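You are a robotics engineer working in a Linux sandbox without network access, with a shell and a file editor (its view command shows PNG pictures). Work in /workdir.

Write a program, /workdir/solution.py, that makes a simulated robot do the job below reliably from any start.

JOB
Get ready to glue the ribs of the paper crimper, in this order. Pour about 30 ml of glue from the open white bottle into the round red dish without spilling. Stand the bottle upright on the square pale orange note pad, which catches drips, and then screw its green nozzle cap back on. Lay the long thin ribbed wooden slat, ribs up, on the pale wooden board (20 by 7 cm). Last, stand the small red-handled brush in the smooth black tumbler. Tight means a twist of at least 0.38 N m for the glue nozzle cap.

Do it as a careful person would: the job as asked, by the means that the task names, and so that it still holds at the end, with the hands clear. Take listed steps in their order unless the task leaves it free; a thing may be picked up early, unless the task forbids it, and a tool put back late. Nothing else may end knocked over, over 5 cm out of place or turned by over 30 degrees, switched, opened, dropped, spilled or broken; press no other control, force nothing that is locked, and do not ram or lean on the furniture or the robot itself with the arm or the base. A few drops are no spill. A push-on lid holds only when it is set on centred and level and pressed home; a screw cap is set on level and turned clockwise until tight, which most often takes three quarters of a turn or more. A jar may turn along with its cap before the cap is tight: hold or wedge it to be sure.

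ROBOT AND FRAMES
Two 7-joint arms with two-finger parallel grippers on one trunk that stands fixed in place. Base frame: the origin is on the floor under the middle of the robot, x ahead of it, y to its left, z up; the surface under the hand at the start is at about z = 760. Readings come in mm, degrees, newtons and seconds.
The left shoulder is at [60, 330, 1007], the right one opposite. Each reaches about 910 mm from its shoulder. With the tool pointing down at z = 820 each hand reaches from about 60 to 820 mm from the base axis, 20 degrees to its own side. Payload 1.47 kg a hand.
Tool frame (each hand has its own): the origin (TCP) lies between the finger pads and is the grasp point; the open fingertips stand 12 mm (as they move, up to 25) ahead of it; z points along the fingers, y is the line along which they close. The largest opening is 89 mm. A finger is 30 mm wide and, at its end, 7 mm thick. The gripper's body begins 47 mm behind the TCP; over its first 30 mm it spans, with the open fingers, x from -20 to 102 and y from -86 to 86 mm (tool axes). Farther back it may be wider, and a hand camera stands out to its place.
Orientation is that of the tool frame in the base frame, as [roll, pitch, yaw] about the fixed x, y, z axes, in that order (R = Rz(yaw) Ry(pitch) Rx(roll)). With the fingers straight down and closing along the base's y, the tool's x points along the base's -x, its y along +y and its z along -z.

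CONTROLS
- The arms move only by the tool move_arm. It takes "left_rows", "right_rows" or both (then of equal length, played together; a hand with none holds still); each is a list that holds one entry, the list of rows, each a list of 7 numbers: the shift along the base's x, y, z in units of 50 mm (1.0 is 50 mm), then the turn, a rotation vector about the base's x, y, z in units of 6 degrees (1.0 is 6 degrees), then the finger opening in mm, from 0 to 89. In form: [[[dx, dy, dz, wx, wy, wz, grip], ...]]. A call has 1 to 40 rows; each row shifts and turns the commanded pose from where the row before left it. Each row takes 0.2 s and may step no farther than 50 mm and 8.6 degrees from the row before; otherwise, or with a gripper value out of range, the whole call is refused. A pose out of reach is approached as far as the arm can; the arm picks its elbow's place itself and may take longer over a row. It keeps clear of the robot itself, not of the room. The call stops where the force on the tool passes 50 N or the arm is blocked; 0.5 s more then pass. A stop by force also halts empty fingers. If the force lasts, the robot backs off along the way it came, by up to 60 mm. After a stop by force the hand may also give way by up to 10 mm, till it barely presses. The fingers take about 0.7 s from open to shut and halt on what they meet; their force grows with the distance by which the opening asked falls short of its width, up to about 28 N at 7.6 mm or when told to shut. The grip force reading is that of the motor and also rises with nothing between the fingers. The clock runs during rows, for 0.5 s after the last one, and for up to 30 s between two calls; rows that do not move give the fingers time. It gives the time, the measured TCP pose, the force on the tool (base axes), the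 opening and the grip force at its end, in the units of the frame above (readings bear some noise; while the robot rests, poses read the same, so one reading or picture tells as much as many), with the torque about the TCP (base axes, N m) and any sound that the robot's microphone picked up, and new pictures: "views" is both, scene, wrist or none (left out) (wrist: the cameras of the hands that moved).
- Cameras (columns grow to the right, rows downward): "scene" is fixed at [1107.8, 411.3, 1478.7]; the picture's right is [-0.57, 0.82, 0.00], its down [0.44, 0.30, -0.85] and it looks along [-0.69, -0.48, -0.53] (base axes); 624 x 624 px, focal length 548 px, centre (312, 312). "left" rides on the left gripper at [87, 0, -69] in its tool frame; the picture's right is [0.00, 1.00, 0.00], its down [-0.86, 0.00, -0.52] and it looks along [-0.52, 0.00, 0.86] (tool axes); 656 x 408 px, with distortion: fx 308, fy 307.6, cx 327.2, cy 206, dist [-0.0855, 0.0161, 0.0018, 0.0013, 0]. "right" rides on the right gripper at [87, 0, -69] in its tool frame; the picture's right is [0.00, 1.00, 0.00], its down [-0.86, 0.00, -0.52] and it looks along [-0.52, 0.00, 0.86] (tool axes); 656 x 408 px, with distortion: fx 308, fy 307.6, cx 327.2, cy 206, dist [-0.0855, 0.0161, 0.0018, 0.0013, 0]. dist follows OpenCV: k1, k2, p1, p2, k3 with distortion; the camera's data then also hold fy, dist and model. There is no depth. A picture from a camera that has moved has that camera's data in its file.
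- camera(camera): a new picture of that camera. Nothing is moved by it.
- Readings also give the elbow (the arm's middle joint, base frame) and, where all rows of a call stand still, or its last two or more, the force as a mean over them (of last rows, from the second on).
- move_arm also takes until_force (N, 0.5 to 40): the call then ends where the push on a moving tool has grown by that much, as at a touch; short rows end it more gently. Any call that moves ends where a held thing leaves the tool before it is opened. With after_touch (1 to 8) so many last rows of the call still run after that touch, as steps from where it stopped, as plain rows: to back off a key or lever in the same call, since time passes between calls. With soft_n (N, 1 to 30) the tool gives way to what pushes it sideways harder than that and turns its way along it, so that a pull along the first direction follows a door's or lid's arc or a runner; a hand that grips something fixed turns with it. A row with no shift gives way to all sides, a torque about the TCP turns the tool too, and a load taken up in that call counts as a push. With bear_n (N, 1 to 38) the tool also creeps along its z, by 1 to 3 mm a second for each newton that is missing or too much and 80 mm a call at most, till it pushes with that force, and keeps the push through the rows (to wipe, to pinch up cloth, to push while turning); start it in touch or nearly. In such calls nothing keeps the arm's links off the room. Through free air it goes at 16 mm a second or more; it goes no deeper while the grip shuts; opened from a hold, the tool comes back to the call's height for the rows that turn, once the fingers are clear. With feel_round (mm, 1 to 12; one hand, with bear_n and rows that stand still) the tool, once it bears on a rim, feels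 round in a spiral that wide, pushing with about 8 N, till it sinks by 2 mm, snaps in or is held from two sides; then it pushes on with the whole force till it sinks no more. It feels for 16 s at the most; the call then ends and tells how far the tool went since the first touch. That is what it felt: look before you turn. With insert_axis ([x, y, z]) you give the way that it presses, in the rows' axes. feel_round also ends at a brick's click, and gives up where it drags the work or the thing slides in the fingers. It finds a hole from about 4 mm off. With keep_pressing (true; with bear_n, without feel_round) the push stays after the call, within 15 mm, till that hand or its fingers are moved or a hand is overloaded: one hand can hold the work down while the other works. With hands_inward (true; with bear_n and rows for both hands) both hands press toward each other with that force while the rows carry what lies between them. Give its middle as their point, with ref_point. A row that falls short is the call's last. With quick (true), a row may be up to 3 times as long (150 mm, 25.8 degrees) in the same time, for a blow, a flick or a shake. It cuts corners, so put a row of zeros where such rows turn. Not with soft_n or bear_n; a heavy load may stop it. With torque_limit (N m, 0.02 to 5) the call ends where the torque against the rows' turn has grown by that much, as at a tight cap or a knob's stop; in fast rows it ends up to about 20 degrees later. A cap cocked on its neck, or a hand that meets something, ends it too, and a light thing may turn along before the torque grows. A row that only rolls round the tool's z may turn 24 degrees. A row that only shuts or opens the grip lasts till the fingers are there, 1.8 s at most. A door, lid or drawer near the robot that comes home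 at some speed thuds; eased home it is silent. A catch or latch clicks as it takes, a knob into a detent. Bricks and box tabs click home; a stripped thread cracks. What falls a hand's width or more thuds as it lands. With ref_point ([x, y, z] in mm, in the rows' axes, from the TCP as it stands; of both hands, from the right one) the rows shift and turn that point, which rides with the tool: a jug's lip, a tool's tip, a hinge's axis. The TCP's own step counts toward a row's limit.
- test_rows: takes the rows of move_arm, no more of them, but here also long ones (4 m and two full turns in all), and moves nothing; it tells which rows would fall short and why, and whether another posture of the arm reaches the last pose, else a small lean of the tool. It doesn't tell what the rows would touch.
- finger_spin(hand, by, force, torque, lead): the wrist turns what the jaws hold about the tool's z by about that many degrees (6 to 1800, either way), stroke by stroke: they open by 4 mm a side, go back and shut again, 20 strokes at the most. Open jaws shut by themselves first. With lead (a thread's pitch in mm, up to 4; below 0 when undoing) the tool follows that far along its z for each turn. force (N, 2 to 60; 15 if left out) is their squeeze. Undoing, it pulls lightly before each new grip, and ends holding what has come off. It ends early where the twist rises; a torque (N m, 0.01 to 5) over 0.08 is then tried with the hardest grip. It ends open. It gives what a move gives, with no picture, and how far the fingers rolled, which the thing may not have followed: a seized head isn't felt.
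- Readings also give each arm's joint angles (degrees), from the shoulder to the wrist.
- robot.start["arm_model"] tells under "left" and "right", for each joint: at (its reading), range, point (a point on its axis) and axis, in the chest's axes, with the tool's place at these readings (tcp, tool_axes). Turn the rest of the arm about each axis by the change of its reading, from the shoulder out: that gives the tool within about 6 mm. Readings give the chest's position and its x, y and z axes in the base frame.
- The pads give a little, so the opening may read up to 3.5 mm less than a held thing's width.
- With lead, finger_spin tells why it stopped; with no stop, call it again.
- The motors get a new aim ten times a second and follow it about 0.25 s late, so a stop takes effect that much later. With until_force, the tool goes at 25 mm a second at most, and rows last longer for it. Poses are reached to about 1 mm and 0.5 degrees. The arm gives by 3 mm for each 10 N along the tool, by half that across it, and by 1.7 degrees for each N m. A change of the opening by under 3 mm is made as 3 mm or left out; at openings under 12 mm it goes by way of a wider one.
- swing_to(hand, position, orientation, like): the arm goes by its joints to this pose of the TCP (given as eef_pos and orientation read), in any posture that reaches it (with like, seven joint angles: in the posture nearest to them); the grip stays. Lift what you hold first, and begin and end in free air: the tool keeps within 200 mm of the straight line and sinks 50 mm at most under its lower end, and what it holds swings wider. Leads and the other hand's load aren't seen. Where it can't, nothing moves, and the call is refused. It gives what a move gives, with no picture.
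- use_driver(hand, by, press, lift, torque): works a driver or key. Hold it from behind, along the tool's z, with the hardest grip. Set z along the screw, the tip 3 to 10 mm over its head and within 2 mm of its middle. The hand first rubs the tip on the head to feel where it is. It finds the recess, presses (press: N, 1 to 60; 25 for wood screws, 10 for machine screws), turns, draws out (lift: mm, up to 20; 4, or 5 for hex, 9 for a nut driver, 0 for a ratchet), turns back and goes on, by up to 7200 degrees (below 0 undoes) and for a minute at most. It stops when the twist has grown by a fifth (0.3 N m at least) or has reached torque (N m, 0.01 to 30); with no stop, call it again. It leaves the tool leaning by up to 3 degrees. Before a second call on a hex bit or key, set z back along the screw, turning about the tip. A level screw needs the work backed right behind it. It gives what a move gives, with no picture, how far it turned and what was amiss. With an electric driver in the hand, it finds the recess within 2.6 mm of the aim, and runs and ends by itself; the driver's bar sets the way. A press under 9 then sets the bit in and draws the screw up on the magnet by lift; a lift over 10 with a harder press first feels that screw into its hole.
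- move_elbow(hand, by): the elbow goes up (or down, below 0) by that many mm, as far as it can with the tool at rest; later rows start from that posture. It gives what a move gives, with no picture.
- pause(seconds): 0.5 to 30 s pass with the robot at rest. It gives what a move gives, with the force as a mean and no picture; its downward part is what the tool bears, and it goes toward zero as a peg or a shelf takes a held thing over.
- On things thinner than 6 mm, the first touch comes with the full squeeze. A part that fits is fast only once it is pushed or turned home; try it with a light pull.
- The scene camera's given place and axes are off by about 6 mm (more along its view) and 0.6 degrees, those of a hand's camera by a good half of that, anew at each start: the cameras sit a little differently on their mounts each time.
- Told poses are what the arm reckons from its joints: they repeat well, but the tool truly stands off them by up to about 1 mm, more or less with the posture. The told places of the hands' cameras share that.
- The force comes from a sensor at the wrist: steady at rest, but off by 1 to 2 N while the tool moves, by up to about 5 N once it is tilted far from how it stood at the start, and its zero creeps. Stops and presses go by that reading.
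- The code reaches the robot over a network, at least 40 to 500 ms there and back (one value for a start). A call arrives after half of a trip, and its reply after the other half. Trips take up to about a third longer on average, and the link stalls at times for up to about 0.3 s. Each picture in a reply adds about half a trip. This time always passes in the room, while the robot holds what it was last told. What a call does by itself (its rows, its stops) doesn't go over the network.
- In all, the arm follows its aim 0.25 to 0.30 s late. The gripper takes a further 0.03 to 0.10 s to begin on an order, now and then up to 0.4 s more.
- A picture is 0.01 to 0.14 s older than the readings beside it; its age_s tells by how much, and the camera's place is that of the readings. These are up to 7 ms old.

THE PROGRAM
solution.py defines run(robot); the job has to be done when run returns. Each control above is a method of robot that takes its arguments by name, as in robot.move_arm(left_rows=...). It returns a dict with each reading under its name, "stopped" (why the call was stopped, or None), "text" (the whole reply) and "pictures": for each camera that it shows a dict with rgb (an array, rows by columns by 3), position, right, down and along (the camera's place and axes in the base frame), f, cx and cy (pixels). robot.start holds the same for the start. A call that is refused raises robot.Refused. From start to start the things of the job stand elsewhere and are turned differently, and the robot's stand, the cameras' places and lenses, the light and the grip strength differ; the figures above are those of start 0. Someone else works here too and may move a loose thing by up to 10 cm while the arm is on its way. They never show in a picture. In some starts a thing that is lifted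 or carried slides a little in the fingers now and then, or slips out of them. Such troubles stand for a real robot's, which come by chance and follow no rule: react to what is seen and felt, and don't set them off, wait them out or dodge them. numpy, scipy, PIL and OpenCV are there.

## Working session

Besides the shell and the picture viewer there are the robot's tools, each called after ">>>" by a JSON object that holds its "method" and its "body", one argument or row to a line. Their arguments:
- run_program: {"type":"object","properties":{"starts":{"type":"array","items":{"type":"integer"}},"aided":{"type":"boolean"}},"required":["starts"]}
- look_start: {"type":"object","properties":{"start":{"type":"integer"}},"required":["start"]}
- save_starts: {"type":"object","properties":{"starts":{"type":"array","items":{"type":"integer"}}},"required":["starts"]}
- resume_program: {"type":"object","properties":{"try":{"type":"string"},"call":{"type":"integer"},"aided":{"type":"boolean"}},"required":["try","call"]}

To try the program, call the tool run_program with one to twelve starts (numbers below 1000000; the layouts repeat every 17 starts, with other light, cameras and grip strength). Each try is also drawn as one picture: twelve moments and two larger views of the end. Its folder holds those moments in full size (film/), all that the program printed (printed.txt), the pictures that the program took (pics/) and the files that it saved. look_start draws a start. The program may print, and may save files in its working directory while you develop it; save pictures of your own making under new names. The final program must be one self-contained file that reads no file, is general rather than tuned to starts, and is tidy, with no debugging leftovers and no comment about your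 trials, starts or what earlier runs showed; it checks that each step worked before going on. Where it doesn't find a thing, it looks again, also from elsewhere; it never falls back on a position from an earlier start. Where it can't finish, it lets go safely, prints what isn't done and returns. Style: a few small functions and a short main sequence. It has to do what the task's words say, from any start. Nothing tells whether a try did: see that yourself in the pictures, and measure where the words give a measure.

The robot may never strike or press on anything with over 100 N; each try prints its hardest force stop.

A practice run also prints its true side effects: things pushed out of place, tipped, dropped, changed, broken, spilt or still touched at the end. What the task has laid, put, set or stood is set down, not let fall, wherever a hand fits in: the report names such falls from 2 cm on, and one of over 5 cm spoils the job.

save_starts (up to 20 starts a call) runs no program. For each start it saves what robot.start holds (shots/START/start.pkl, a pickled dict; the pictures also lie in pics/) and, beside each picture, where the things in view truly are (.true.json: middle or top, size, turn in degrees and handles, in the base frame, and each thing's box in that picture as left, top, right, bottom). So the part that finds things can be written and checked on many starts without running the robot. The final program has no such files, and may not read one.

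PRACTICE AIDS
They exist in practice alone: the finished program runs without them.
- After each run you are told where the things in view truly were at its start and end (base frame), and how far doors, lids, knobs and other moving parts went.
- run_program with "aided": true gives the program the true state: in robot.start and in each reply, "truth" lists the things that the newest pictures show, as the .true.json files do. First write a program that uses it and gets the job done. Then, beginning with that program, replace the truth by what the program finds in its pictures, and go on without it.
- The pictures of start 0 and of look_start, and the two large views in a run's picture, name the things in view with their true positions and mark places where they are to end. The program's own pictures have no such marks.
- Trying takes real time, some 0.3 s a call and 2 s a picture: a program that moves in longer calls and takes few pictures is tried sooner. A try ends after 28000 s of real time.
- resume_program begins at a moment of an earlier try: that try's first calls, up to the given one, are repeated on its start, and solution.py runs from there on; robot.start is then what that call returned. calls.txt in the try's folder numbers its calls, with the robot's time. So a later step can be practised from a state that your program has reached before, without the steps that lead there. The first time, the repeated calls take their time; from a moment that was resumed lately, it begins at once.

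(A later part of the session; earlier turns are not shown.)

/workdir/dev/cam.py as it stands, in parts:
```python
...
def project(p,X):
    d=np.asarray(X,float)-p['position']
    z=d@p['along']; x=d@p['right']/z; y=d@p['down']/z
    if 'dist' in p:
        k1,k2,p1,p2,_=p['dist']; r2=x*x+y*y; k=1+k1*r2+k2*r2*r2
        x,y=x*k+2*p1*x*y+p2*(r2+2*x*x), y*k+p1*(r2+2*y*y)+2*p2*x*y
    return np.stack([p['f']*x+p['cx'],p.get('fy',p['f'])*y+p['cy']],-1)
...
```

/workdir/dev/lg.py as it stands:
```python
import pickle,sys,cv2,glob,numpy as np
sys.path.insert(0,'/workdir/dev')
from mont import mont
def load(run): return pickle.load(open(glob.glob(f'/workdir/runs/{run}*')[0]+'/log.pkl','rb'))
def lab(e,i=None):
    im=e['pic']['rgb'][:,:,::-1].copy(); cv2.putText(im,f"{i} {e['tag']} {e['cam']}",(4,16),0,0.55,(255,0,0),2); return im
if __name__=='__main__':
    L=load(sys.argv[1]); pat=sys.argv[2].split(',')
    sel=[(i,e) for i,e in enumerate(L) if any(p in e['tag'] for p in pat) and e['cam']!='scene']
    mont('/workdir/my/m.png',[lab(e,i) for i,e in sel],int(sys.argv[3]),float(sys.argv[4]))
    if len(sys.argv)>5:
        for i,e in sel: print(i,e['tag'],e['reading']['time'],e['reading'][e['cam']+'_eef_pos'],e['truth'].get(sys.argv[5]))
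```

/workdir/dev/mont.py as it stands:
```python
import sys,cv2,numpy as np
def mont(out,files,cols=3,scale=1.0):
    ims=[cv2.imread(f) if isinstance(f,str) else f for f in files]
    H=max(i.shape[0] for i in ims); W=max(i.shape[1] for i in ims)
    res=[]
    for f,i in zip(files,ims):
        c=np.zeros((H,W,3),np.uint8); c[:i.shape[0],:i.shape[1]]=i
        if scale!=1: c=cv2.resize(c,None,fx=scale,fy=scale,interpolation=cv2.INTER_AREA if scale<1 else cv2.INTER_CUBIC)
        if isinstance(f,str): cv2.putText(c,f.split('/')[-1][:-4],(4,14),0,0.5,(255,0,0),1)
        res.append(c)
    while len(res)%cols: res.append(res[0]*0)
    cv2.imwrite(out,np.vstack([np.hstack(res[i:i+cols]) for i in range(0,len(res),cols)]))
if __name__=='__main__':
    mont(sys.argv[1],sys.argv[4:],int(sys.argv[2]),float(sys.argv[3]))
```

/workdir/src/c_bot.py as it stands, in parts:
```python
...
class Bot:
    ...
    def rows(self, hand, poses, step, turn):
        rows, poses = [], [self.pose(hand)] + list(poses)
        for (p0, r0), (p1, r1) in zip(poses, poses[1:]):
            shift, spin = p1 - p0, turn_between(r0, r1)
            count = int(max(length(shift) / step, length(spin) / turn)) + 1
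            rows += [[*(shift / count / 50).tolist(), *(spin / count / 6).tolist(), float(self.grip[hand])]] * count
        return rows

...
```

>>> {"method": "run_program", "body": {
  "starts": [34,35,36,37,38,41,42,43,44,45,46,47],
  "aided": true
}}

```text
start 34: the program ran to its end; ended at 16 s after 13 calls; force stops 0; side effects: none; picture: runs/007_start34/film.png
truly, at the start (base frame, mm): white glue bottle middle [504.0, 28.0, 823.0], turned -41.0 degrees; glue dish middle [281.0, 25.0, 783.0], turned 44.0 degrees; sticky notes middle [420.0, 133.0, 765.0], turned 2.0 degrees; three-rib crimper slat middle [708.0, -301.0, 762.0], turned 87.0 degrees; scrap board middle [561.0, -150.0, 766.0], turned 101.0 degrees; glue brush middle [276.0, -163.0, 765.0], turned -72.0 degrees; black tumbler middle [413.0, 241.0, 823.0], turned 23.0 degrees; glue nozzle cap middle [410.0, -50.0, 783.0], turned 90.0 degrees; stapler arm middle [535.0, 272.0, 801.0], turned to -0.0 degrees (shut 0.0, open 9.0); stapler middle [535.0, 270.0, 776.0], turned 98.0 degrees
truly, at the end (base frame, mm): white glue bottle middle [504.0, 28.0, 823.0], turned -41.0 degrees; glue dish middle [281.0, 25.0, 783.0], turned 44.0 degrees; sticky notes middle [420.0, 133.0, 765.0], turned 2.0 degrees; three-rib crimper slat middle [708.0, -301.0, 762.0], turned 87.0 degrees; scrap board middle [561.0, -150.0, 766.0], turned 101.0 degrees; glue brush middle [276.0, -163.0, 765.0], turned -72.0 degrees; black tumbler middle [413.0, 241.0, 823.0], turned 23.0 degrees; stapler arm middle [535.0, 272.0, 801.0], turned to -0.0 degrees (shut 0.0, open 9.0); glue stick cap middle [430.0, 480.0, 842.0], turned 90.0 degrees; stapler middle [535.0, 270.0, 776.0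], turned 98.0 degrees; glue nozzle cap middle [410.0, -50.0, 783.0], turned 90.0 degrees; glue stick middle [430.0, 480.0, 804.0], turned 90.0 degrees; bone folder middle [340.0, 530.0, 763.0], turned 90.0 degrees; binder clip handle middle [611.0, 361.0, 779.0], turned to -0.0 degrees (shut 0.0, open 42.0); binder clip middle [614.0, 362.0, 767.0], turned 110.0 degrees; eraser middle [640.0, 220.0, 766.0], turned 120.0 degrees
truly, parts that move: stapler arm turns from 0 (shut) to 9 (open) degrees: -0 at the start, -0 to -0 on the way, -0 at the end; binder clip handle turns from 0 (shut) to 42 (open) degrees: -0 at the start, -0 to -0 on the way, -0 at the end; binder clip handle turns from 0 (shut) to 42 (open) degrees: -0 at the start, -0 to -0 on the way, -0 at the end; binder clip handle turns from 0 (shut) to 42 (open) degrees: -0 at the start, -0 to -0 on the way, -0 at the end

start 35: the program ran to its end; ended at 17 s after 13 calls; force stops 0; side effects: none; picture: runs/007_start35/film.png
truly, at the start (base frame, mm): white glue bottle middle [512.0, 51.0, 823.0], turned -71.0 degrees; glue dish middle [390.0, 359.0, 783.0], turned -168.0 degrees; sticky notes middle [358.0, 28.0, 765.0], turned 13.0 degrees; three-rib crimper slat middle [626.0, -251.0, 762.0], turned -100.0 degrees; scrap board middle [460.0, -284.0, 766.0], turned 17.0 degrees; glue brush middle [282.0, -240.0, 765.0], turned 78.0 degrees; black tumbler middle [716.0, 84.0, 823.0], turned 50.0 degrees; glue nozzle cap middle [410.0, -50.0, 783.0], turned 90.0 degrees; stapler arm middle [535.0, 272.0, 801.0], turned to -0.0 degrees (shut 0.0, open 9.0); stapler middle [535.0, 270.0, 776.0], turned 98.0 degrees
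truly, at the end (base frame, mm): white glue bottle middle [512.0, 51.0, 823.0], turned -71.0 degrees; glue dish middle [390.0, 359.0, 783.0], turned -168.0 degrees; sticky notes middle [358.0, 28.0, 765.0], turned 13.0 degrees; three-rib crimper slat middle [626.0, -251.0, 762.0], turned -100.0 degrees; scrap board middle [460.0, -284.0, 766.0], turned 17.0 degrees; glue brush middle [282.0, -240.0, 765.0], turned 78.0 degrees; black tumbler middle [716.0, 84.0, 823.0], turned 50.0 degrees; stapler arm middle [535.0, 272.0, 801.0], turned to -0.0 degrees (shut 0.0, open 9.0); glue stick cap middle [430.0, 480.0, 842.0], turned 90.0 degrees; stapler middle [535.0, 270.0, 776.0], turned 98.0 degrees; glue nozzle cap middle [410.0, -50.0, 783.0], turned 90.0 degrees; glue stick middle [430.0, 480.0, 804.0], turned 90.0 degrees; bone folder middle [340.0, 530.0, 763.0], turned 90.0 degrees; binder clip handle middle [611.0, 361.0, 779.0], turned to -0.0 degrees (shut 0.0, open 42.0); binder clip middle [614.0, 362.0, 767.0], turned 110.0 degrees; eraser middle [640.0, 220.0, 766.0], turned 120.0 degrees
truly, parts that move: stapler arm turns from 0 (shut) to 9 (open) degrees: -0 at the start, -0 to -0 on the way, -0 at the end; binder clip handle turns from 0 (shut) to 42 (open) degrees: -0 at the start, -0 to -0 on the way, -0 at the end; binder clip handle turns from 0 (shut) to 42 (open) degrees: -0 at the start, -0 to -0 on the way, -0 at the end; left glasses arm turns from 0 (shut) to 72 (open) degrees: 0 at the start, 0 to 0 on the way, 0 at the end; binder clip handle turns from 0 (shut) to 42 (open) degrees: -0 at the start, -0 to -0 on the way, -0 at the end

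start 36: the program ran to its end; ended at 16 s after 13 calls; force stops 0; side effects: none; picture: runs/007_start36/film.png
truly, at the start (base frame, mm): white glue bottle middle [696.0, 71.0, 823.0], turned 165.0 degrees; glue dish middle [310.0, 55.0, 783.0], turned -45.0 degrees; sticky notes middle [356.0, -150.0, 765.0], turned -145.0 degrees; three-rib crimper slat middle [642.0, -54.0, 762.0], turned 169.0 degrees; scrap board middle [602.0, -236.0, 766.0], turned 78.0 degrees; glue brush middle [409.0, -345.0, 765.0], turned 140.0 degrees; black tumbler middle [510.0, 76.0, 823.0], turned 175.0 degrees; glue nozzle cap middle [460.0, -50.0, 783.0], turned 90.0 degrees; stapler arm middle [585.0, 272.0, 801.0], turned to -0.0 degrees (shut 0.0, open 9.0)
truly, at the end (base frame, mm): white glue bottle middle [696.0, 71.0, 823.0], turned 165.0 degrees; glue dish middle [310.0, 55.0, 783.0], turned -45.0 degrees; sticky notes middle [356.0, -150.0, 765.0], turned -145.0 degrees; three-rib crimper slat middle [642.0, -54.0, 762.0], turned 169.0 degrees; scrap board middle [602.0, -236.0, 766.0], turned 78.0 degrees; glue brush middle [409.0, -345.0, 765.0], turned 140.0 degrees; black tumbler middle [510.0, 76.0, 823.0], turned 175.0 degrees; glue stick cap middle [480.0, 480.0, 842.0], turned 90.0 degrees; stapler arm middle [585.0, 272.0, 801.0], turned to -0.0 degrees (shut 0.0, open 9.0); glue nozzle cap middle [460.0, -50.0, 783.0], turned 90.0 degrees; glue stick middle [480.0, 480.0, 804.0], turned 90.0 degrees; stapler middle [585.0, 270.0, 776.0], turned 98.0 degrees; bone folder middle [390.0, 530.0, 763.0], turned 90.0 degrees; binder clip handle middle [661.0, 361.0, 779.0], turned to -0.0 degrees (shut 0.0, open 42.0)
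truly, parts that move: stapler arm turns from 0 (shut) to 9 (open) degrees: -0 at the start, -0 to -0 on the way, -0 at the end; binder clip handle turns from 0 (shut) to 42 (open) degrees: -0 at the start, -0 to -0 on the way, -0 at the end; binder clip handle turns from 0 (shut) to 42 (open) degrees: -0 at the start, -0 to -0 on the way, -0 at the end; binder clip handle turns from 0 (shut) to 42 (open) degrees: -0 at the start, -0 to -0 on the way, -0 at the end

start 37: the program ran to its end; ended at 21 s after 13 calls; force stops 0; side effects: none; picture: runs/007_start37/film.png
truly, at the start (base frame, mm): white glue bottle middle [763.0, 146.0, 823.0], turned -82.0 degrees; glue dish middle [456.0, 304.0, 783.0], turned -159.0 degrees; sticky notes middle [455.0, 165.0, 765.0], turned -6.0 degrees; three-rib crimper slat middle [731.0, -294.0, 762.0], turned -100.0 degrees; scrap board middle [610.0, -298.0, 766.0], turned 89.0 degrees; glue brush middle [519.0, -258.0, 765.0], turned 106.0 degrees; black tumbler middle [586.0, -121.0, 823.0], turned 169.0 degrees; glue nozzle cap middle [460.0, -100.0, 783.0], turned 90.0 degrees
truly, at the end (base frame, mm): white glue bottle middle [763.0, 146.0, 823.0], turned -82.0 degrees; glue dish middle [456.0, 304.0, 783.0], turned -159.0 degrees; sticky notes middle [455.0, 165.0, 765.0], turned -6.0 degrees; three-rib crimper slat middle [731.0, -294.0, 762.0], turned -100.0 degrees; scrap board middle [610.0, -298.0, 766.0], turned 89.0 degrees; glue brush middle [519.0, -258.0, 765.0], turned 106.0 degrees; black tumbler middle [586.0, -121.0, 823.0], turned 169.0 degrees; glue stick cap middle [480.0, 430.0, 842.0], turned 90.0 degrees; glue nozzle cap middle [460.0, -100.0, 783.0],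 turned 90.0 degrees; glue stick middle [480.0, 430.0, 804.0], turned 90.0 degrees; stapler arm middle [585.0, 222.0, 801.0], turned to -0.0 degrees (shut 0.0, open 9.0); bone folder middle [390.0, 480.0, 763.0], turned 90.0 degrees; stapler middle [585.0, 220.0, 776.0], turned 98.0 degrees; binder clip handle middle [662.0, 311.0, 779.0], turned to -0.0 degrees (shut 0.0, open 42.0); binder clip middle [664.0, 312.0, 767.0], turned 110.0 degrees; yardstick middle [320.0, 600.0, 761.0], turned 90.0 degrees
truly, parts that move: stapler arm turns from 0 (shut) to 9 (open) degrees: -0 at the start, -0 to -0 on the way, -0 at the end; binder clip handle turns from 0 (shut) to 42 (open) degrees: -0 at the start, -0 to -0 on the way, -0 at the end; binder clip handle turns from 0 (shut) to 42 (open) degrees: -0 at the start, -0 to -0 on the way, -0 at the end; left glasses arm turns from 0 (shut) to 72 (open) degrees: 0 at the start, 0 to 0 on the way, 0 at the end; binder clip handle turns from 0 (shut) to 42 (open) degrees: -0 at the start, -0 to -0 on the way, -0 at the end

start 38: the program ran to its end; ended at 18 s after 13 calls; force stops 0; side effects: none; picture: runs/007_start38/film.png
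truly, at the start (base frame, mm): white glue bottle middle [524.0, 4.0, 823.0], turned -23.0 degrees; glue dish middle [346.0, 260.0, 783.0], turned -112.0 degrees; sticky notes middle [348.0, 133.0, 765.0], turned -125.0 degrees; three-rib crimper slat middle [641.0, -245.0, 762.0], turned -90.0 degrees; scrap board middle [508.0, -302.0, 766.0], turned 61.0 degrees; glue brush middle [323.0, -260.0, 765.0], turned 93.0 degrees; black tumbler middle [731.0, 127.0, 823.0], turned -14.0 degrees; glue nozzle cap middle [410.0, -50.0, 783.0], turned 90.0 degrees; stapler arm middle [535.0, 272.0, 801.0], turned to -0.0 degrees (shut 0.0, open 9.0)
truly, at the end (base frame, mm): white glue bottle middle [524.0, 4.0, 823.0], turned -23.0 degrees; glue dish middle [346.0, 260.0, 783.0], turned -112.0 degrees; sticky notes middle [348.0, 133.0, 765.0], turned -125.0 degrees; three-rib crimper slat middle [641.0, -245.0, 762.0], turned -90.0 degrees; scrap board middle [508.0, -302.0, 766.0], turned 61.0 degrees; glue brush middle [323.0, -260.0, 765.0], turned 93.0 degrees; black tumbler middle [731.0, 127.0, 823.0], turned -14.0 degrees; stapler arm middle [535.0, 272.0, 801.0], turned to -0.0 degrees (shut 0.0, open 9.0); glue stick cap middle [430.0, 480.0, 842.0], turned 90.0 degrees; stapler middle [535.0, 270.0, 776.0], turned 98.0 degrees; glue nozzle cap middle [410.0, -50.0, 783.0], turned 90.0 degrees; glue stick middle [430.0, 480.0, 804.0], turned 90.0 degrees; bone folder middle [340.0, 530.0, 763.0], turned 90.0 degrees; binder clip handle middle [611.0, 361.0, 779.0], turned to -0.0 degrees (shut 0.0, open 42.0); binder clip middle [614.0, 362.0, 767.0], turned 110.0 degrees; eraser middle [640.0, 220.0, 766.0], turned 120.0 degrees
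truly, parts that move: stapler arm turns from 0 (shut) to 9 (open) degrees: -0 at the start, -0 to -0 on the way, -0 at the end; binder clip handle turns from 0 (shut) to 42 (open) degrees: -0 at the start, -0 to -0 on the way, -0 at the end; binder clip handle turns from 0 (shut) to 42 (open) degrees: -0 at the start, -0 to -0 on the way, -0 at the end; binder clip handle turns from 0 (shut) to 42 (open) degrees: -0 at the start, -0 to -0 on the way, -0 at the end

start 41: the program ran to its end; ended at 17 s after 13 calls; force stops 0; side effects: none; picture: runs/007_start41/film.png
truly, at the start (base frame, mm): white glue bottle middle [572.0, 70.0, 823.0], turned 149.0 degrees; glue dish middle [370.0, 119.0, 783.0], turned -156.0 degrees; sticky notes middle [370.0, -70.0, 765.0], turned -21.0 degrees; three-rib crimper slat middle [785.0, -90.0, 763.0], turned -166.0 degrees; scrap board middle [594.0, -129.0, 766.0], turned -89.0 degrees; glue brush middle [423.0, -242.0, 765.0], turned 133.0 degrees; black tumbler middle [727.0, 94.0, 823.0], turned 51.0 degrees; glue nozzle cap middle [460.0, -50.0, 783.0], turned 90.0 degrees; stapler arm middle [585.0, 272.0, 801.0], turned to -0.0 degrees (shut 0.0, open 9.0); glue stick cap middle [480.0, 480.0, 842.0], turned 90.0 degrees
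truly, at the end (base frame, mm): white glue bottle middle [572.0, 70.0, 823.0], turned 149.0 degrees; glue dish middle [370.0, 119.0, 783.0], turned -156.0 degrees; sticky notes middle [370.0, -70.0, 765.0], turned -21.0 degrees; three-rib crimper slat middle [785.0, -90.0, 763.0], turned -166.0 degrees; scrap board middle [594.0, -129.0, 766.0], turned -89.0 degrees; glue brush middle [423.0, -242.0, 765.0], turned 133.0 degrees; black tumbler middle [727.0, 94.0, 823.0], turned 51.0 degrees; glue stick cap middle [480.0, 480.0, 842.0], turned 90.0 degrees; stapler arm middle [585.0, 272.0, 801.0], turned to -0.0 degrees (shut 0.0, open 9.0); glue nozzle cap middle [460.0, -50.0, 783.0], turned 90.0 degrees; glue stick middle [480.0, 480.0, 804.0], turned 90.0 degrees; stapler middle [585.0, 270.0, 776.0], turned 98.0 degrees; bone folder middle [390.0, 530.0, 763.0], turned 90.0 degrees; binder clip handle middle [661.0, 361.0, 779.0], turned to -0.0 degrees (shut 0.0, open 42.0); binder clip middle [664.0, 362.0, 767.0], turned 110.0 degrees; eraser middle [690.0, 220.0, 766.0], turned 120.0 degrees
truly, parts that move: stapler arm turns from 0 (shut) to 9 (open) degrees: -0 at the start, -0 to -0 on the way, -0 at the end; binder clip handle turns from 0 (shut) to 42 (open) degrees: -0 at the start, -0 to -0 on the way, -0 at the end; binder clip handle turns from 0 (shut) to 42 (open) degrees: -0 at the start, -0 to -0 on the way, -0 at the end; binder clip handle turns from 0 (shut) to 42 (open) degrees: -0 at the start, -0 to -0 on the way, -0 at the end

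start 42: the program ran to its end; ended at 18 s after 13 calls; force stops 0; side effects: none; picture: runs/007_start42/film.png
truly, at the start (base frame, mm): white glue bottle middle [603.0, -241.0, 823.0], turned -153.0 degrees; glue dish middle [463.0, 152.0, 783.0], turned -92.0 degrees; sticky notes middle [306.0, 88.0, 765.0], turned 94.0 degrees; three-rib crimper slat middle [678.0, -273.0, 762.0], turned -91.0 degrees; scrap board middle [559.0, -381.0, 766.0], turned 130.0 degrees; glue brush middle [332.0, -168.0, 765.0], turned 67.0 degrees; black tumbler middle [720.0, 56.0, 823.0], turned -123.0 degrees; glue nozzle cap middle [460.0, -100.0, 783.0], turned 90.0 degrees; stapler arm middle [585.0, 222.0, 801.0], turned to -0.0 degrees (shut 0.0, open 9.0)
truly, at the end (base frame, mm): white glue bottle middle [603.0, -241.0, 823.0], turned -153.0 degrees; glue dish middle [463.0, 152.0, 783.0], turned -92.0 degrees; sticky notes middle [306.0, 88.0, 765.0], turned 94.0 degrees; three-rib crimper slat middle [678.0, -273.0, 762.0], turned -91.0 degrees; scrap board middle [559.0, -381.0, 766.0], turned 130.0 degrees; glue brush middle [332.0, -168.0, 765.0], turned 67.0 degrees; black tumbler middle [720.0, 56.0, 823.0], turned -123.0 degrees; glue stick cap middle [480.0, 430.0, 842.0], turned 90.0 degrees; glue nozzle cap middle [460.0, -100.0, 783.0], turned 90.0 degrees; glue stick middle [480.0, 430.0, 804.0], turned 90.0 degrees; stapler arm middle [585.0, 222.0, 801.0], turned to -0.0 degrees (shut 0.0, open 9.0); bone folder middle [390.0, 480.0, 763.0], turned 90.0 degrees; stapler middle [585.0, 220.0, 776.0], turned 98.0 degrees; binder clip handle middle [662.0, 311.0, 779.0], turned to -0.0 degrees (shut 0.0, open 42.0); yardstick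 middle [320.0, 600.0, 761.0], turned 90.0 degrees
truly, parts that move: stapler arm turns from 0 (shut) to 9 (open) degrees: -0 at the start, -0 to -0 on the way, -0 at the end; binder clip handle turns from 0 (shut) to 42 (open) degrees: -0 at the start, -0 to -0 on the way, -0 at the end; binder clip handle turns from 0 (shut) to 42 (open) degrees: -0 at the start, -0 to -0 on the way, -0 at the end; left glasses arm turns from 0 (shut) to 72 (open) degrees: 0 at the start, 0 to 0 on the way, 0 at the end; binder clip handle turns from 0 (shut) to 42 (open) degrees: -0 at the start, -0 to -0 on the way, -0 at the end

start 43: the program ran to its end; ended at 15 s after 13 calls; force stops 0; side effects: none; picture: runs/007_start43/film.png
truly, at the start (base frame, mm): white glue bottle middle [533.0, -19.0, 823.0], turned -30.0 degrees; glue dish middle [432.0, 323.0, 783.0], turned -102.0 degrees; sticky notes middle [262.0, -58.0, 765.0], turned 132.0 degrees; three-rib crimper slat middle [677.0, -117.0, 762.0], turned -84.0 degrees; scrap board middle [505.0, -159.0, 766.0], turned 5.0 degrees; glue brush middle [318.0, -360.0, 765.0], turned -8.0 degrees; black tumbler middle [557.0, 105.0, 823.0], turned 133.0 degrees; glue nozzle cap middle [410.0, -50.0, 783.0], turned 90.0 degrees
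truly, at the end (base frame, mm): white glue bottle middle [533.0, -19.0, 823.0], turned -30.0 degrees; glue dish middle [432.0, 323.0, 783.0], turned -102.0 degrees; sticky notes middle [262.0, -58.0, 765.0], turned 132.0 degrees; three-rib crimper slat middle [677.0, -117.0, 762.0], turned -84.0 degrees; scrap board middle [505.0, -159.0, 766.0], turned 5.0 degrees; glue brush middle [318.0, -360.0, 765.0], turned -8.0 degrees; black tumbler middle [557.0, 105.0, 823.0], turned 133.0 degrees; stapler arm middle [535.0, 272.0, 801.0], turned to -0.0 degrees (shut 0.0, open 9.0); glue stick cap middle [430.0, 480.0, 842.0], turned 90.0 degrees; stapler middle [535.0, 270.0, 776.0], turned 98.0 degrees; glue nozzle cap middle [410.0, -50.0, 783.0], turned 90.0 degrees; glue stick middle [430.0, 480.0, 804.0], turned 90.0 degrees; bone folder middle [340.0, 530.0, 763.0], turned 90.0 degrees; binder clip handle middle [611.0, 361.0, 779.0], turned to -0.0 degrees (shut 0.0, open 42.0); binder clip middle [614.0, 362.0, 767.0], turned 110.0 degrees; eraser middle [640.0, 220.0, 766.0], turned 120.0 degrees
truly, parts that move: stapler arm turns from 0 (shut) to 9 (open) degrees: -0 at the start, -0 to -0 on the way, -0 at the end; binder clip handle turns from 0 (shut) to 42 (open) degrees: -0 at the start, -0 to -0 on the way, -0 at the end; binder clip handle turns from 0 (shut) to 42 (open) degrees: -0 at the start, -0 to -0 on the way, -0 at the end; left glasses arm turns from 0 (shut) to 72 (open) degrees: 0 at the start, 0 to 0 on the way, 0 at the end; binder clip handle turns from 0 (shut) to 42 (open) degrees: -0 at the start, -0 to -0 on the way, -0 at the end

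start 44: the program ran to its end; ended at 21 s after 13 calls; force stops 0; side effects: none; picture: runs/007_start44/film.png
truly, at the start (base frame, mm): white glue bottle middle [718.0, -1.0, 823.0], turned -176.0 degrees; glue dish middle [438.0, 88.0, 783.0], turned 172.0 degrees; sticky notes middle [302.0, 9.0, 765.0], turned 30.0 degrees; three-rib crimper slat middle [695.0, -120.0, 762.0], turned -8.0 degrees; scrap board middle [531.0, -286.0, 766.0], turned -132.0 degrees; glue brush middle [302.0, -125.0, 765.0], turned 14.0 degrees; black tumbler middle [565.0, 100.0, 823.0], turned -70.0 degrees; glue nozzle cap middle [410.0, -50.0, 783.0], turned 90.0 degrees; stapler arm middle [535.0, 272.0, 801.0], turned to -0.0 degrees (shut 0.0, open 9.0); stapler middle [535.0, 270.0, 776.0], turned 98.0 degrees
truly, at the end (base frame, mm): white glue bottle middle [718.0, -1.0, 823.0], turned -176.0 degrees; glue dish middle [438.0, 88.0, 783.0], turned 172.0 degrees; sticky notes middle [302.0, 9.0, 765.0], turned 30.0 degrees; three-rib crimper slat middle [695.0, -120.0, 762.0], turned -8.0 degrees; scrap board middle [531.0, -286.0, 766.0], turned -132.0 degrees; glue brush middle [302.0, -125.0, 765.0], turned 14.0 degrees; black tumbler middle [565.0, 100.0, 823.0], turned -70.0 degrees; stapler arm middle [535.0, 272.0, 801.0], turned to -0.0 degrees (shut 0.0, open 9.0); glue stick cap middle [430.0, 480.0, 842.0], turned 90.0 degrees; stapler middle [535.0, 270.0, 776.0], turned 98.0 degrees; glue nozzle cap middle [410.0, -50.0, 783.0], turned 90.0 degrees; glue stick middle [430.0, 480.0, 804.0], turned 90.0 degrees; bone folder middle [340.0, 530.0, 763.0], turned 90.0 degrees; binder clip handle middle [611.0, 361.0, 779.0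], turned to -0.0 degrees (shut 0.0, open 42.0); binder clip middle [614.0, 362.0, 767.0], turned 110.0 degrees; eraser middle [640.0, 220.0, 766.0], turned 120.0 degrees
truly, parts that move: stapler arm turns from 0 (shut) to 9 (open) degrees: -0 at the start, -0 to -0 on the way, -0 at the end; binder clip handle turns from 0 (shut) to 42 (open) degrees: -0 at the start, -0 to -0 on the way, -0 at the end; binder clip handle turns from 0 (shut) to 42 (open) degrees: -0 at the start, -0 to -0 on the way, -0 at the end; left glasses arm turns from 0 (shut) to 72 (open) degrees: 0 at the start, 0 to 0 on the way, 0 at the end; binder clip handle turns from 0 (shut) to 42 (open) degrees: -0 at the start, -0 to -0 on the way, -0 at the end

start 45: the program ran to its end; ended at 17 s after 13 calls; force stops 0; side effects: none; picture: runs/007_start45/film.png
truly, at the start (base frame, mm): white glue bottle middle [756.0, -6.0, 823.0], turned 85.0 degrees; glue dish middle [428.0, 214.0, 783.0], turned -169.0 degrees; sticky notes middle [407.0, -134.0, 765.0], turned -56.0 degrees; three-rib crimper slat middle [672.0, -131.0, 762.0], turned -99.0 degrees; scrap board middle [546.0, -136.0, 766.0], turned 105.0 degrees; glue brush middle [423.0, -313.0, 765.0], turned 164.0 degrees; black tumbler middle [775.0, 176.0, 823.0], turned 111.0 degrees; glue nozzle cap middle [460.0, -50.0, 783.0], turned 90.0 degrees; stapler arm middle [585.0, 272.0, 801.0], turned to -0.0 degrees (shut 0.0, open 9.0)
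truly, at the end (base frame, mm): white glue bottle middle [756.0, -6.0, 823.0], turned 85.0 degrees; glue dish middle [428.0, 214.0, 783.0], turned -169.0 degrees; sticky notes middle [407.0, -134.0, 765.0], turned -56.0 degrees; three-rib crimper slat middle [672.0, -131.0, 762.0], turned -99.0 degrees; scrap board middle [546.0, -136.0, 766.0], turned 105.0 degrees; glue brush middle [423.0, -313.0, 765.0], turned 164.0 degrees; black tumbler middle [775.0, 176.0, 823.0], turned 111.0 degrees; glue stick cap middle [480.0, 480.0, 842.0], turned 90.0 degrees; stapler arm middle [585.0, 272.0, 801.0], turned to -0.0 degrees (shut 0.0, open 9.0); glue nozzle cap middle [460.0, -50.0, 783.0], turned 90.0 degrees; glue stick middle [480.0, 480.0, 804.0], turned 90.0 degrees; stapler middle [585.0, 270.0, 776.0], turned 98.0 degrees; bone folder middle [390.0, 530.0, 763.0], turned 90.0 degrees; binder clip handle middle [661.0, 361.0, 779.0], turned to -0.0 degrees (shut 0.0, open 42.0); binder clip middle [664.0, 362.0, 767.0], turned 110.0 degrees; eraser middle [690.0, 220.0, 766.0], turned 120.0 degrees
truly, parts that move: stapler arm turns from 0 (shut) to 9 (open) degrees: -0 at the start, -0 to -0 on the way, -0 at the end; binder clip handle turns from 0 (shut) to 42 (open) degrees: -0 at the start, -0 to -0 on the way, -0 at the end; binder clip handle turns from 0 (shut) to 42 (open) degrees: -0 at the start, -0 to -0 on the way, -0 at the end; binder clip handle turns from 0 (shut) to 42 (open) degrees: -0 at the start, -0 to -0 on the way, -0 at the end

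start 46: the program ran to its end; ended at 16 s after 13 calls; force stops 0; side effects: none; picture: runs/007_start46/film.png
truly, at the start (base frame, mm): white glue bottle middle [522.0, -167.0, 823.0], turned -150.0 degrees; glue dish middle [411.0, 86.0, 783.0], turned 173.0 degrees; sticky notes middle [265.0, 144.0, 765.0], turned -94.0 degrees; three-rib crimper slat middle [634.0, -108.0, 762.0], turned -88.0 degrees; scrap board middle [542.0, -325.0, 766.0], turned -77.0 degrees; glue brush middle [334.0, -158.0, 765.0], turned -79.0 degrees; black tumbler middle [566.0, 114.0, 823.0], turned -65.0 degrees; glue nozzle cap middle [410.0, -50.0, 783.0], turned 90.0 degrees; stapler arm middle [535.0, 272.0, 801.0], turned to -0.0 degrees (shut 0.0, open 9.0); stapler middle [535.0, 270.0, 776.0], turned 98.0 degrees
truly, at the end (base frame, mm): white glue bottle middle [522.0, -167.0, 823.0], turned -150.0 degrees; glue dish middle [411.0, 86.0, 783.0], turned 173.0 degrees; sticky notes middle [265.0, 144.0, 765.0], turned -94.0 degrees; three-rib crimper slat middle [634.0, -108.0, 762.0], turned -88.0 degrees; scrap board middle [542.0, -325.0, 766.0], turned -77.0 degrees; glue brush middle [334.0, -158.0, 765.0], turned -79.0 degrees; black tumbler middle [566.0, 114.0, 823.0], turned -65.0 degrees; stapler arm middle [535.0, 272.0, 801.0], turned to -0.0 degrees (shut 0.0, open 9.0); glue stick cap middle [430.0, 480.0, 842.0], turned 90.0 degrees; stapler middle [535.0, 270.0, 776.0], turned 98.0 degrees; glue nozzle cap middle [410.0, -50.0, 783.0], turned 90.0 degrees; glue stick middle [430.0, 480.0, 804.0], turned 90.0 degrees; bone folder middle [340.0, 530.0, 763.0], turned 90.0 degrees; binder clip handle middle [611.0, 361.0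, 779.0], turned to -0.0 degrees (shut 0.0, open 42.0); binder clip middle [614.0, 362.0, 767.0], turned 110.0 degrees; eraser middle [640.0, 220.0, 766.0], turned 120.0 degrees
truly, parts that move: stapler arm turns from 0 (shut) to 9 (open) degrees: -0 at the start, -0 to -0 on the way, -0 at the end; binder clip handle turns from 0 (shut) to 42 (open) degrees: -0 at the start, -0 to -0 on the way, -0 at the end; binder clip handle turns from 0 (shut) to 42 (open) degrees: -0 at the start, -0 to -0 on the way, -0 at the end; left glasses arm turns from 0 (shut) to 72 (open) degrees: 0 at the start, 0 to 0 on the way, 0 at the end; binder clip handle turns from 0 (shut) to 42 (open) degrees: -0 at the start, -0 to -0 on the way, -0 at the end

start 47: the program ran to its end; ended at 19 s after 13 calls; force stops 0; side effects: none; picture: runs/007_start47/film.png
truly, at the start (base frame, mm): white glue bottle middle [304.0, -15.0, 823.0], turned 128.0 degrees; glue dish middle [416.0, 204.0, 783.0], turned 39.0 degrees; sticky notes middle [400.0, 50.0, 765.0], turned 90.0 degrees; three-rib crimper slat middle [668.0, -140.0, 762.0], turned 84.0 degrees; scrap board middle [541.0, -76.0, 766.0], turned -119.0 degrees; glue brush middle [403.0, -375.0, 765.0], turned -25.0 degrees; black tumbler middle [709.0, 72.0, 823.0], turned -21.0 degrees; glue nozzle cap middle [410.0, -50.0, 783.0], turned 90.0 degrees; stapler arm middle [535.0, 272.0, 801.0], turned to -0.0 degrees (shut 0.0, open 9.0); stapler middle [535.0, 270.0, 776.0], turned 98.0 degrees; eraser middle [640.0, 220.0, 766.0], turned 120.0 degrees
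truly, at the end (base frame, mm): white glue bottle middle [304.0, -15.0, 823.0], turned 128.0 degrees; glue dish middle [416.0, 204.0, 783.0], turned 39.0 degrees; sticky notes middle [400.0, 50.0, 765.0], turned 90.0 degrees; three-rib crimper slat middle [668.0, -140.0, 762.0], turned 84.0 degrees; scrap board middle [541.0, -76.0, 766.0], turned -119.0 degrees; glue brush middle [403.0, -375.0, 765.0], turned -25.0 degrees; black tumbler middle [709.0, 72.0, 823.0], turned -21.0 degrees; stapler arm middle [535.0, 272.0, 801.0], turned to -0.0 degrees (shut 0.0, open 9.0); glue stick cap middle [430.0, 480.0, 842.0], turned 90.0 degrees; stapler middle [535.0, 270.0, 776.0], turned 98.0 degrees; glue nozzle cap middle [410.0, -50.0, 783.0], turned 90.0 degrees; glue stick middle [430.0, 480.0, 804.0], turned 90.0 degrees; bone folder middle [340.0, 530.0, 763.0], turned 90.0 degrees; binder clip handle middle [611.0, 361.0, 779.0], turned to -0.0 degrees (shut 0.0, open 42.0); binder clip middle [614.0, 362.0, 767.0], turned 110.0 degrees; eraser middle [640.0, 220.0, 766.0], turned 120.0 degrees
truly, parts that move: stapler arm turns from 0 (shut) to 9 (open) degrees: -0 at the start, -0 to -0 on the way, -0 at the end; binder clip handle turns from 0 (shut) to 42 (open) degrees: -0 at the start, -0 to -0 on the way, -0 at the end; binder clip handle turns from 0 (shut) to 42 (open) degrees: -0 at the start, -0 to -0 on the way, -0 at the end; left glasses arm turns from 0 (shut) to 72 (open) degrees: 0 at the start, 0 to 0 on the way, 0 at the end; binder clip handle turns from 0 (shut) to 42 (open) degrees: -0 at the start, -0 to -0 on the way, -0 at the end
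```

```bash
cd /workdir; ls runs
```

```text
002_start0
003_start8
004_start12
005_start12
006_start22
006_start23
007_start34
007_start35
007_start36
007_start37
007_start38
007_start41
007_start42
007_start43
007_start44
007_start45
007_start46
007_start47
```

```bash
cd /workdir; python - <<'E'
import sys; sys.path.insert(0,'dev')
from lg import *
ims=[]
for r in('007_start41','007_start37'):
    L=load(r); ims+=[lab(L[i],i) for i in(2,4,6,3,5,7)]
mont('my/m.png',ims,3,0.95)
E
```

```text
(no output)
```

View /workdir/my/m.png

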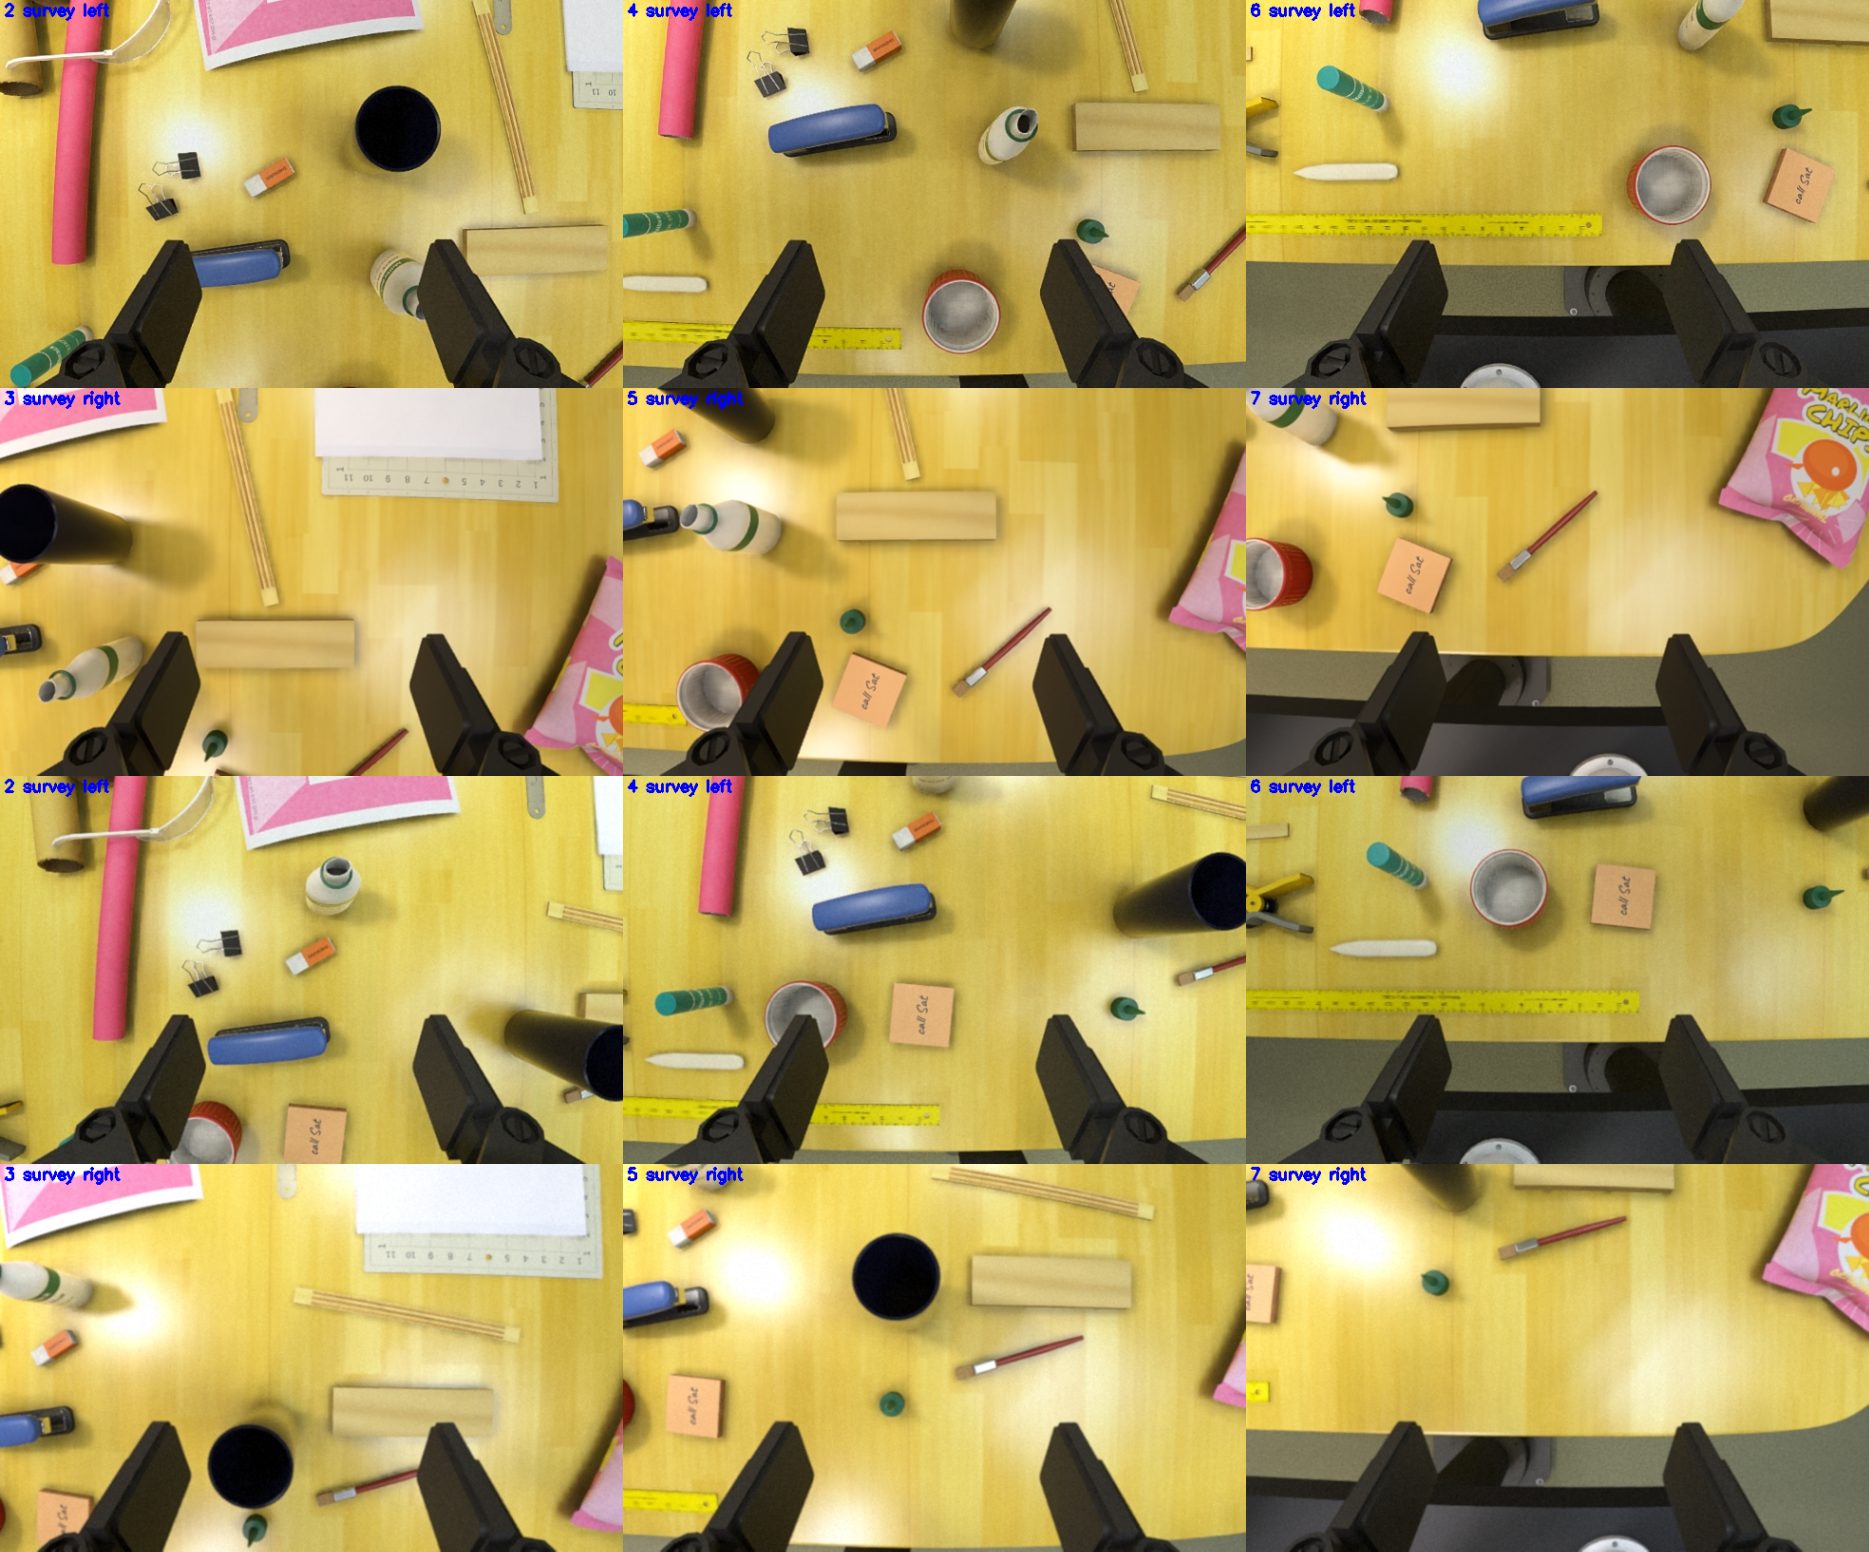

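```bash
cd /workdir; cat > dev/f2.py <<'E'
from lg import *
from cam import project
import os
RUNS=sorted(os.path.basename(r) for r in glob.glob('/workdir/runs/007*'))
def crop(p,t,z,su,sv,res):
    a=np.radians(t['yaw']); u=np.array([np.cos(a),np.sin(a),0]); v=np.array([-np.sin(a),np.cos(a),0])
    X=np.array([*t['centre'][:2],z])+np.arange(-su,su,res)[None,:,None]*u+np.arange(-sv,sv,res)[:,None,None]*v
    uv=project(p,X).astype(np.float32); ok=((uv>0)&(uv<[656,330])).all(-1).mean()
    return cv2.remap(p['rgb'],uv[...,0],uv[...,1],cv2.INTER_CUBIC),ok
def chans(c):
    l=np.log(c.astype(np.float32)+12); f=[l.mean(2),l[...,0]-l[...,1],l[...,2]-l[...,1]]
    return [c[:,:,::-1]]+[np.repeat((128+(x-np.median(x))*k).clip(0,255).astype(np.uint8)[...,None],3,2) for x,k in zip(f,(300,700,300))]
if __name__=='__main__':
    name=sys.argv[1]; z,su,sv,res=map(float,sys.argv[2:6]); rows=[]
    for r in RUNS:
        L=load(r); T=L[-1]['truth']; k=0
        for e in L[2:8]:
            c,ok=crop(e['pic'],T[name],z,su,sv,res)
            if ok>0.9 and k<int(sys.argv[6]): rows.append(np.hstack(chans(c))); k+=1
    mont('/workdir/my/m.png',rows,int(sys.argv[7]))
E
cd dev; python f2.py board 772 120 45 1 2 2; cp ../my/m.png ../my/m2.png; python f2.py slat 764 165 22 0.7 2 1
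```

```text
(no output)
```

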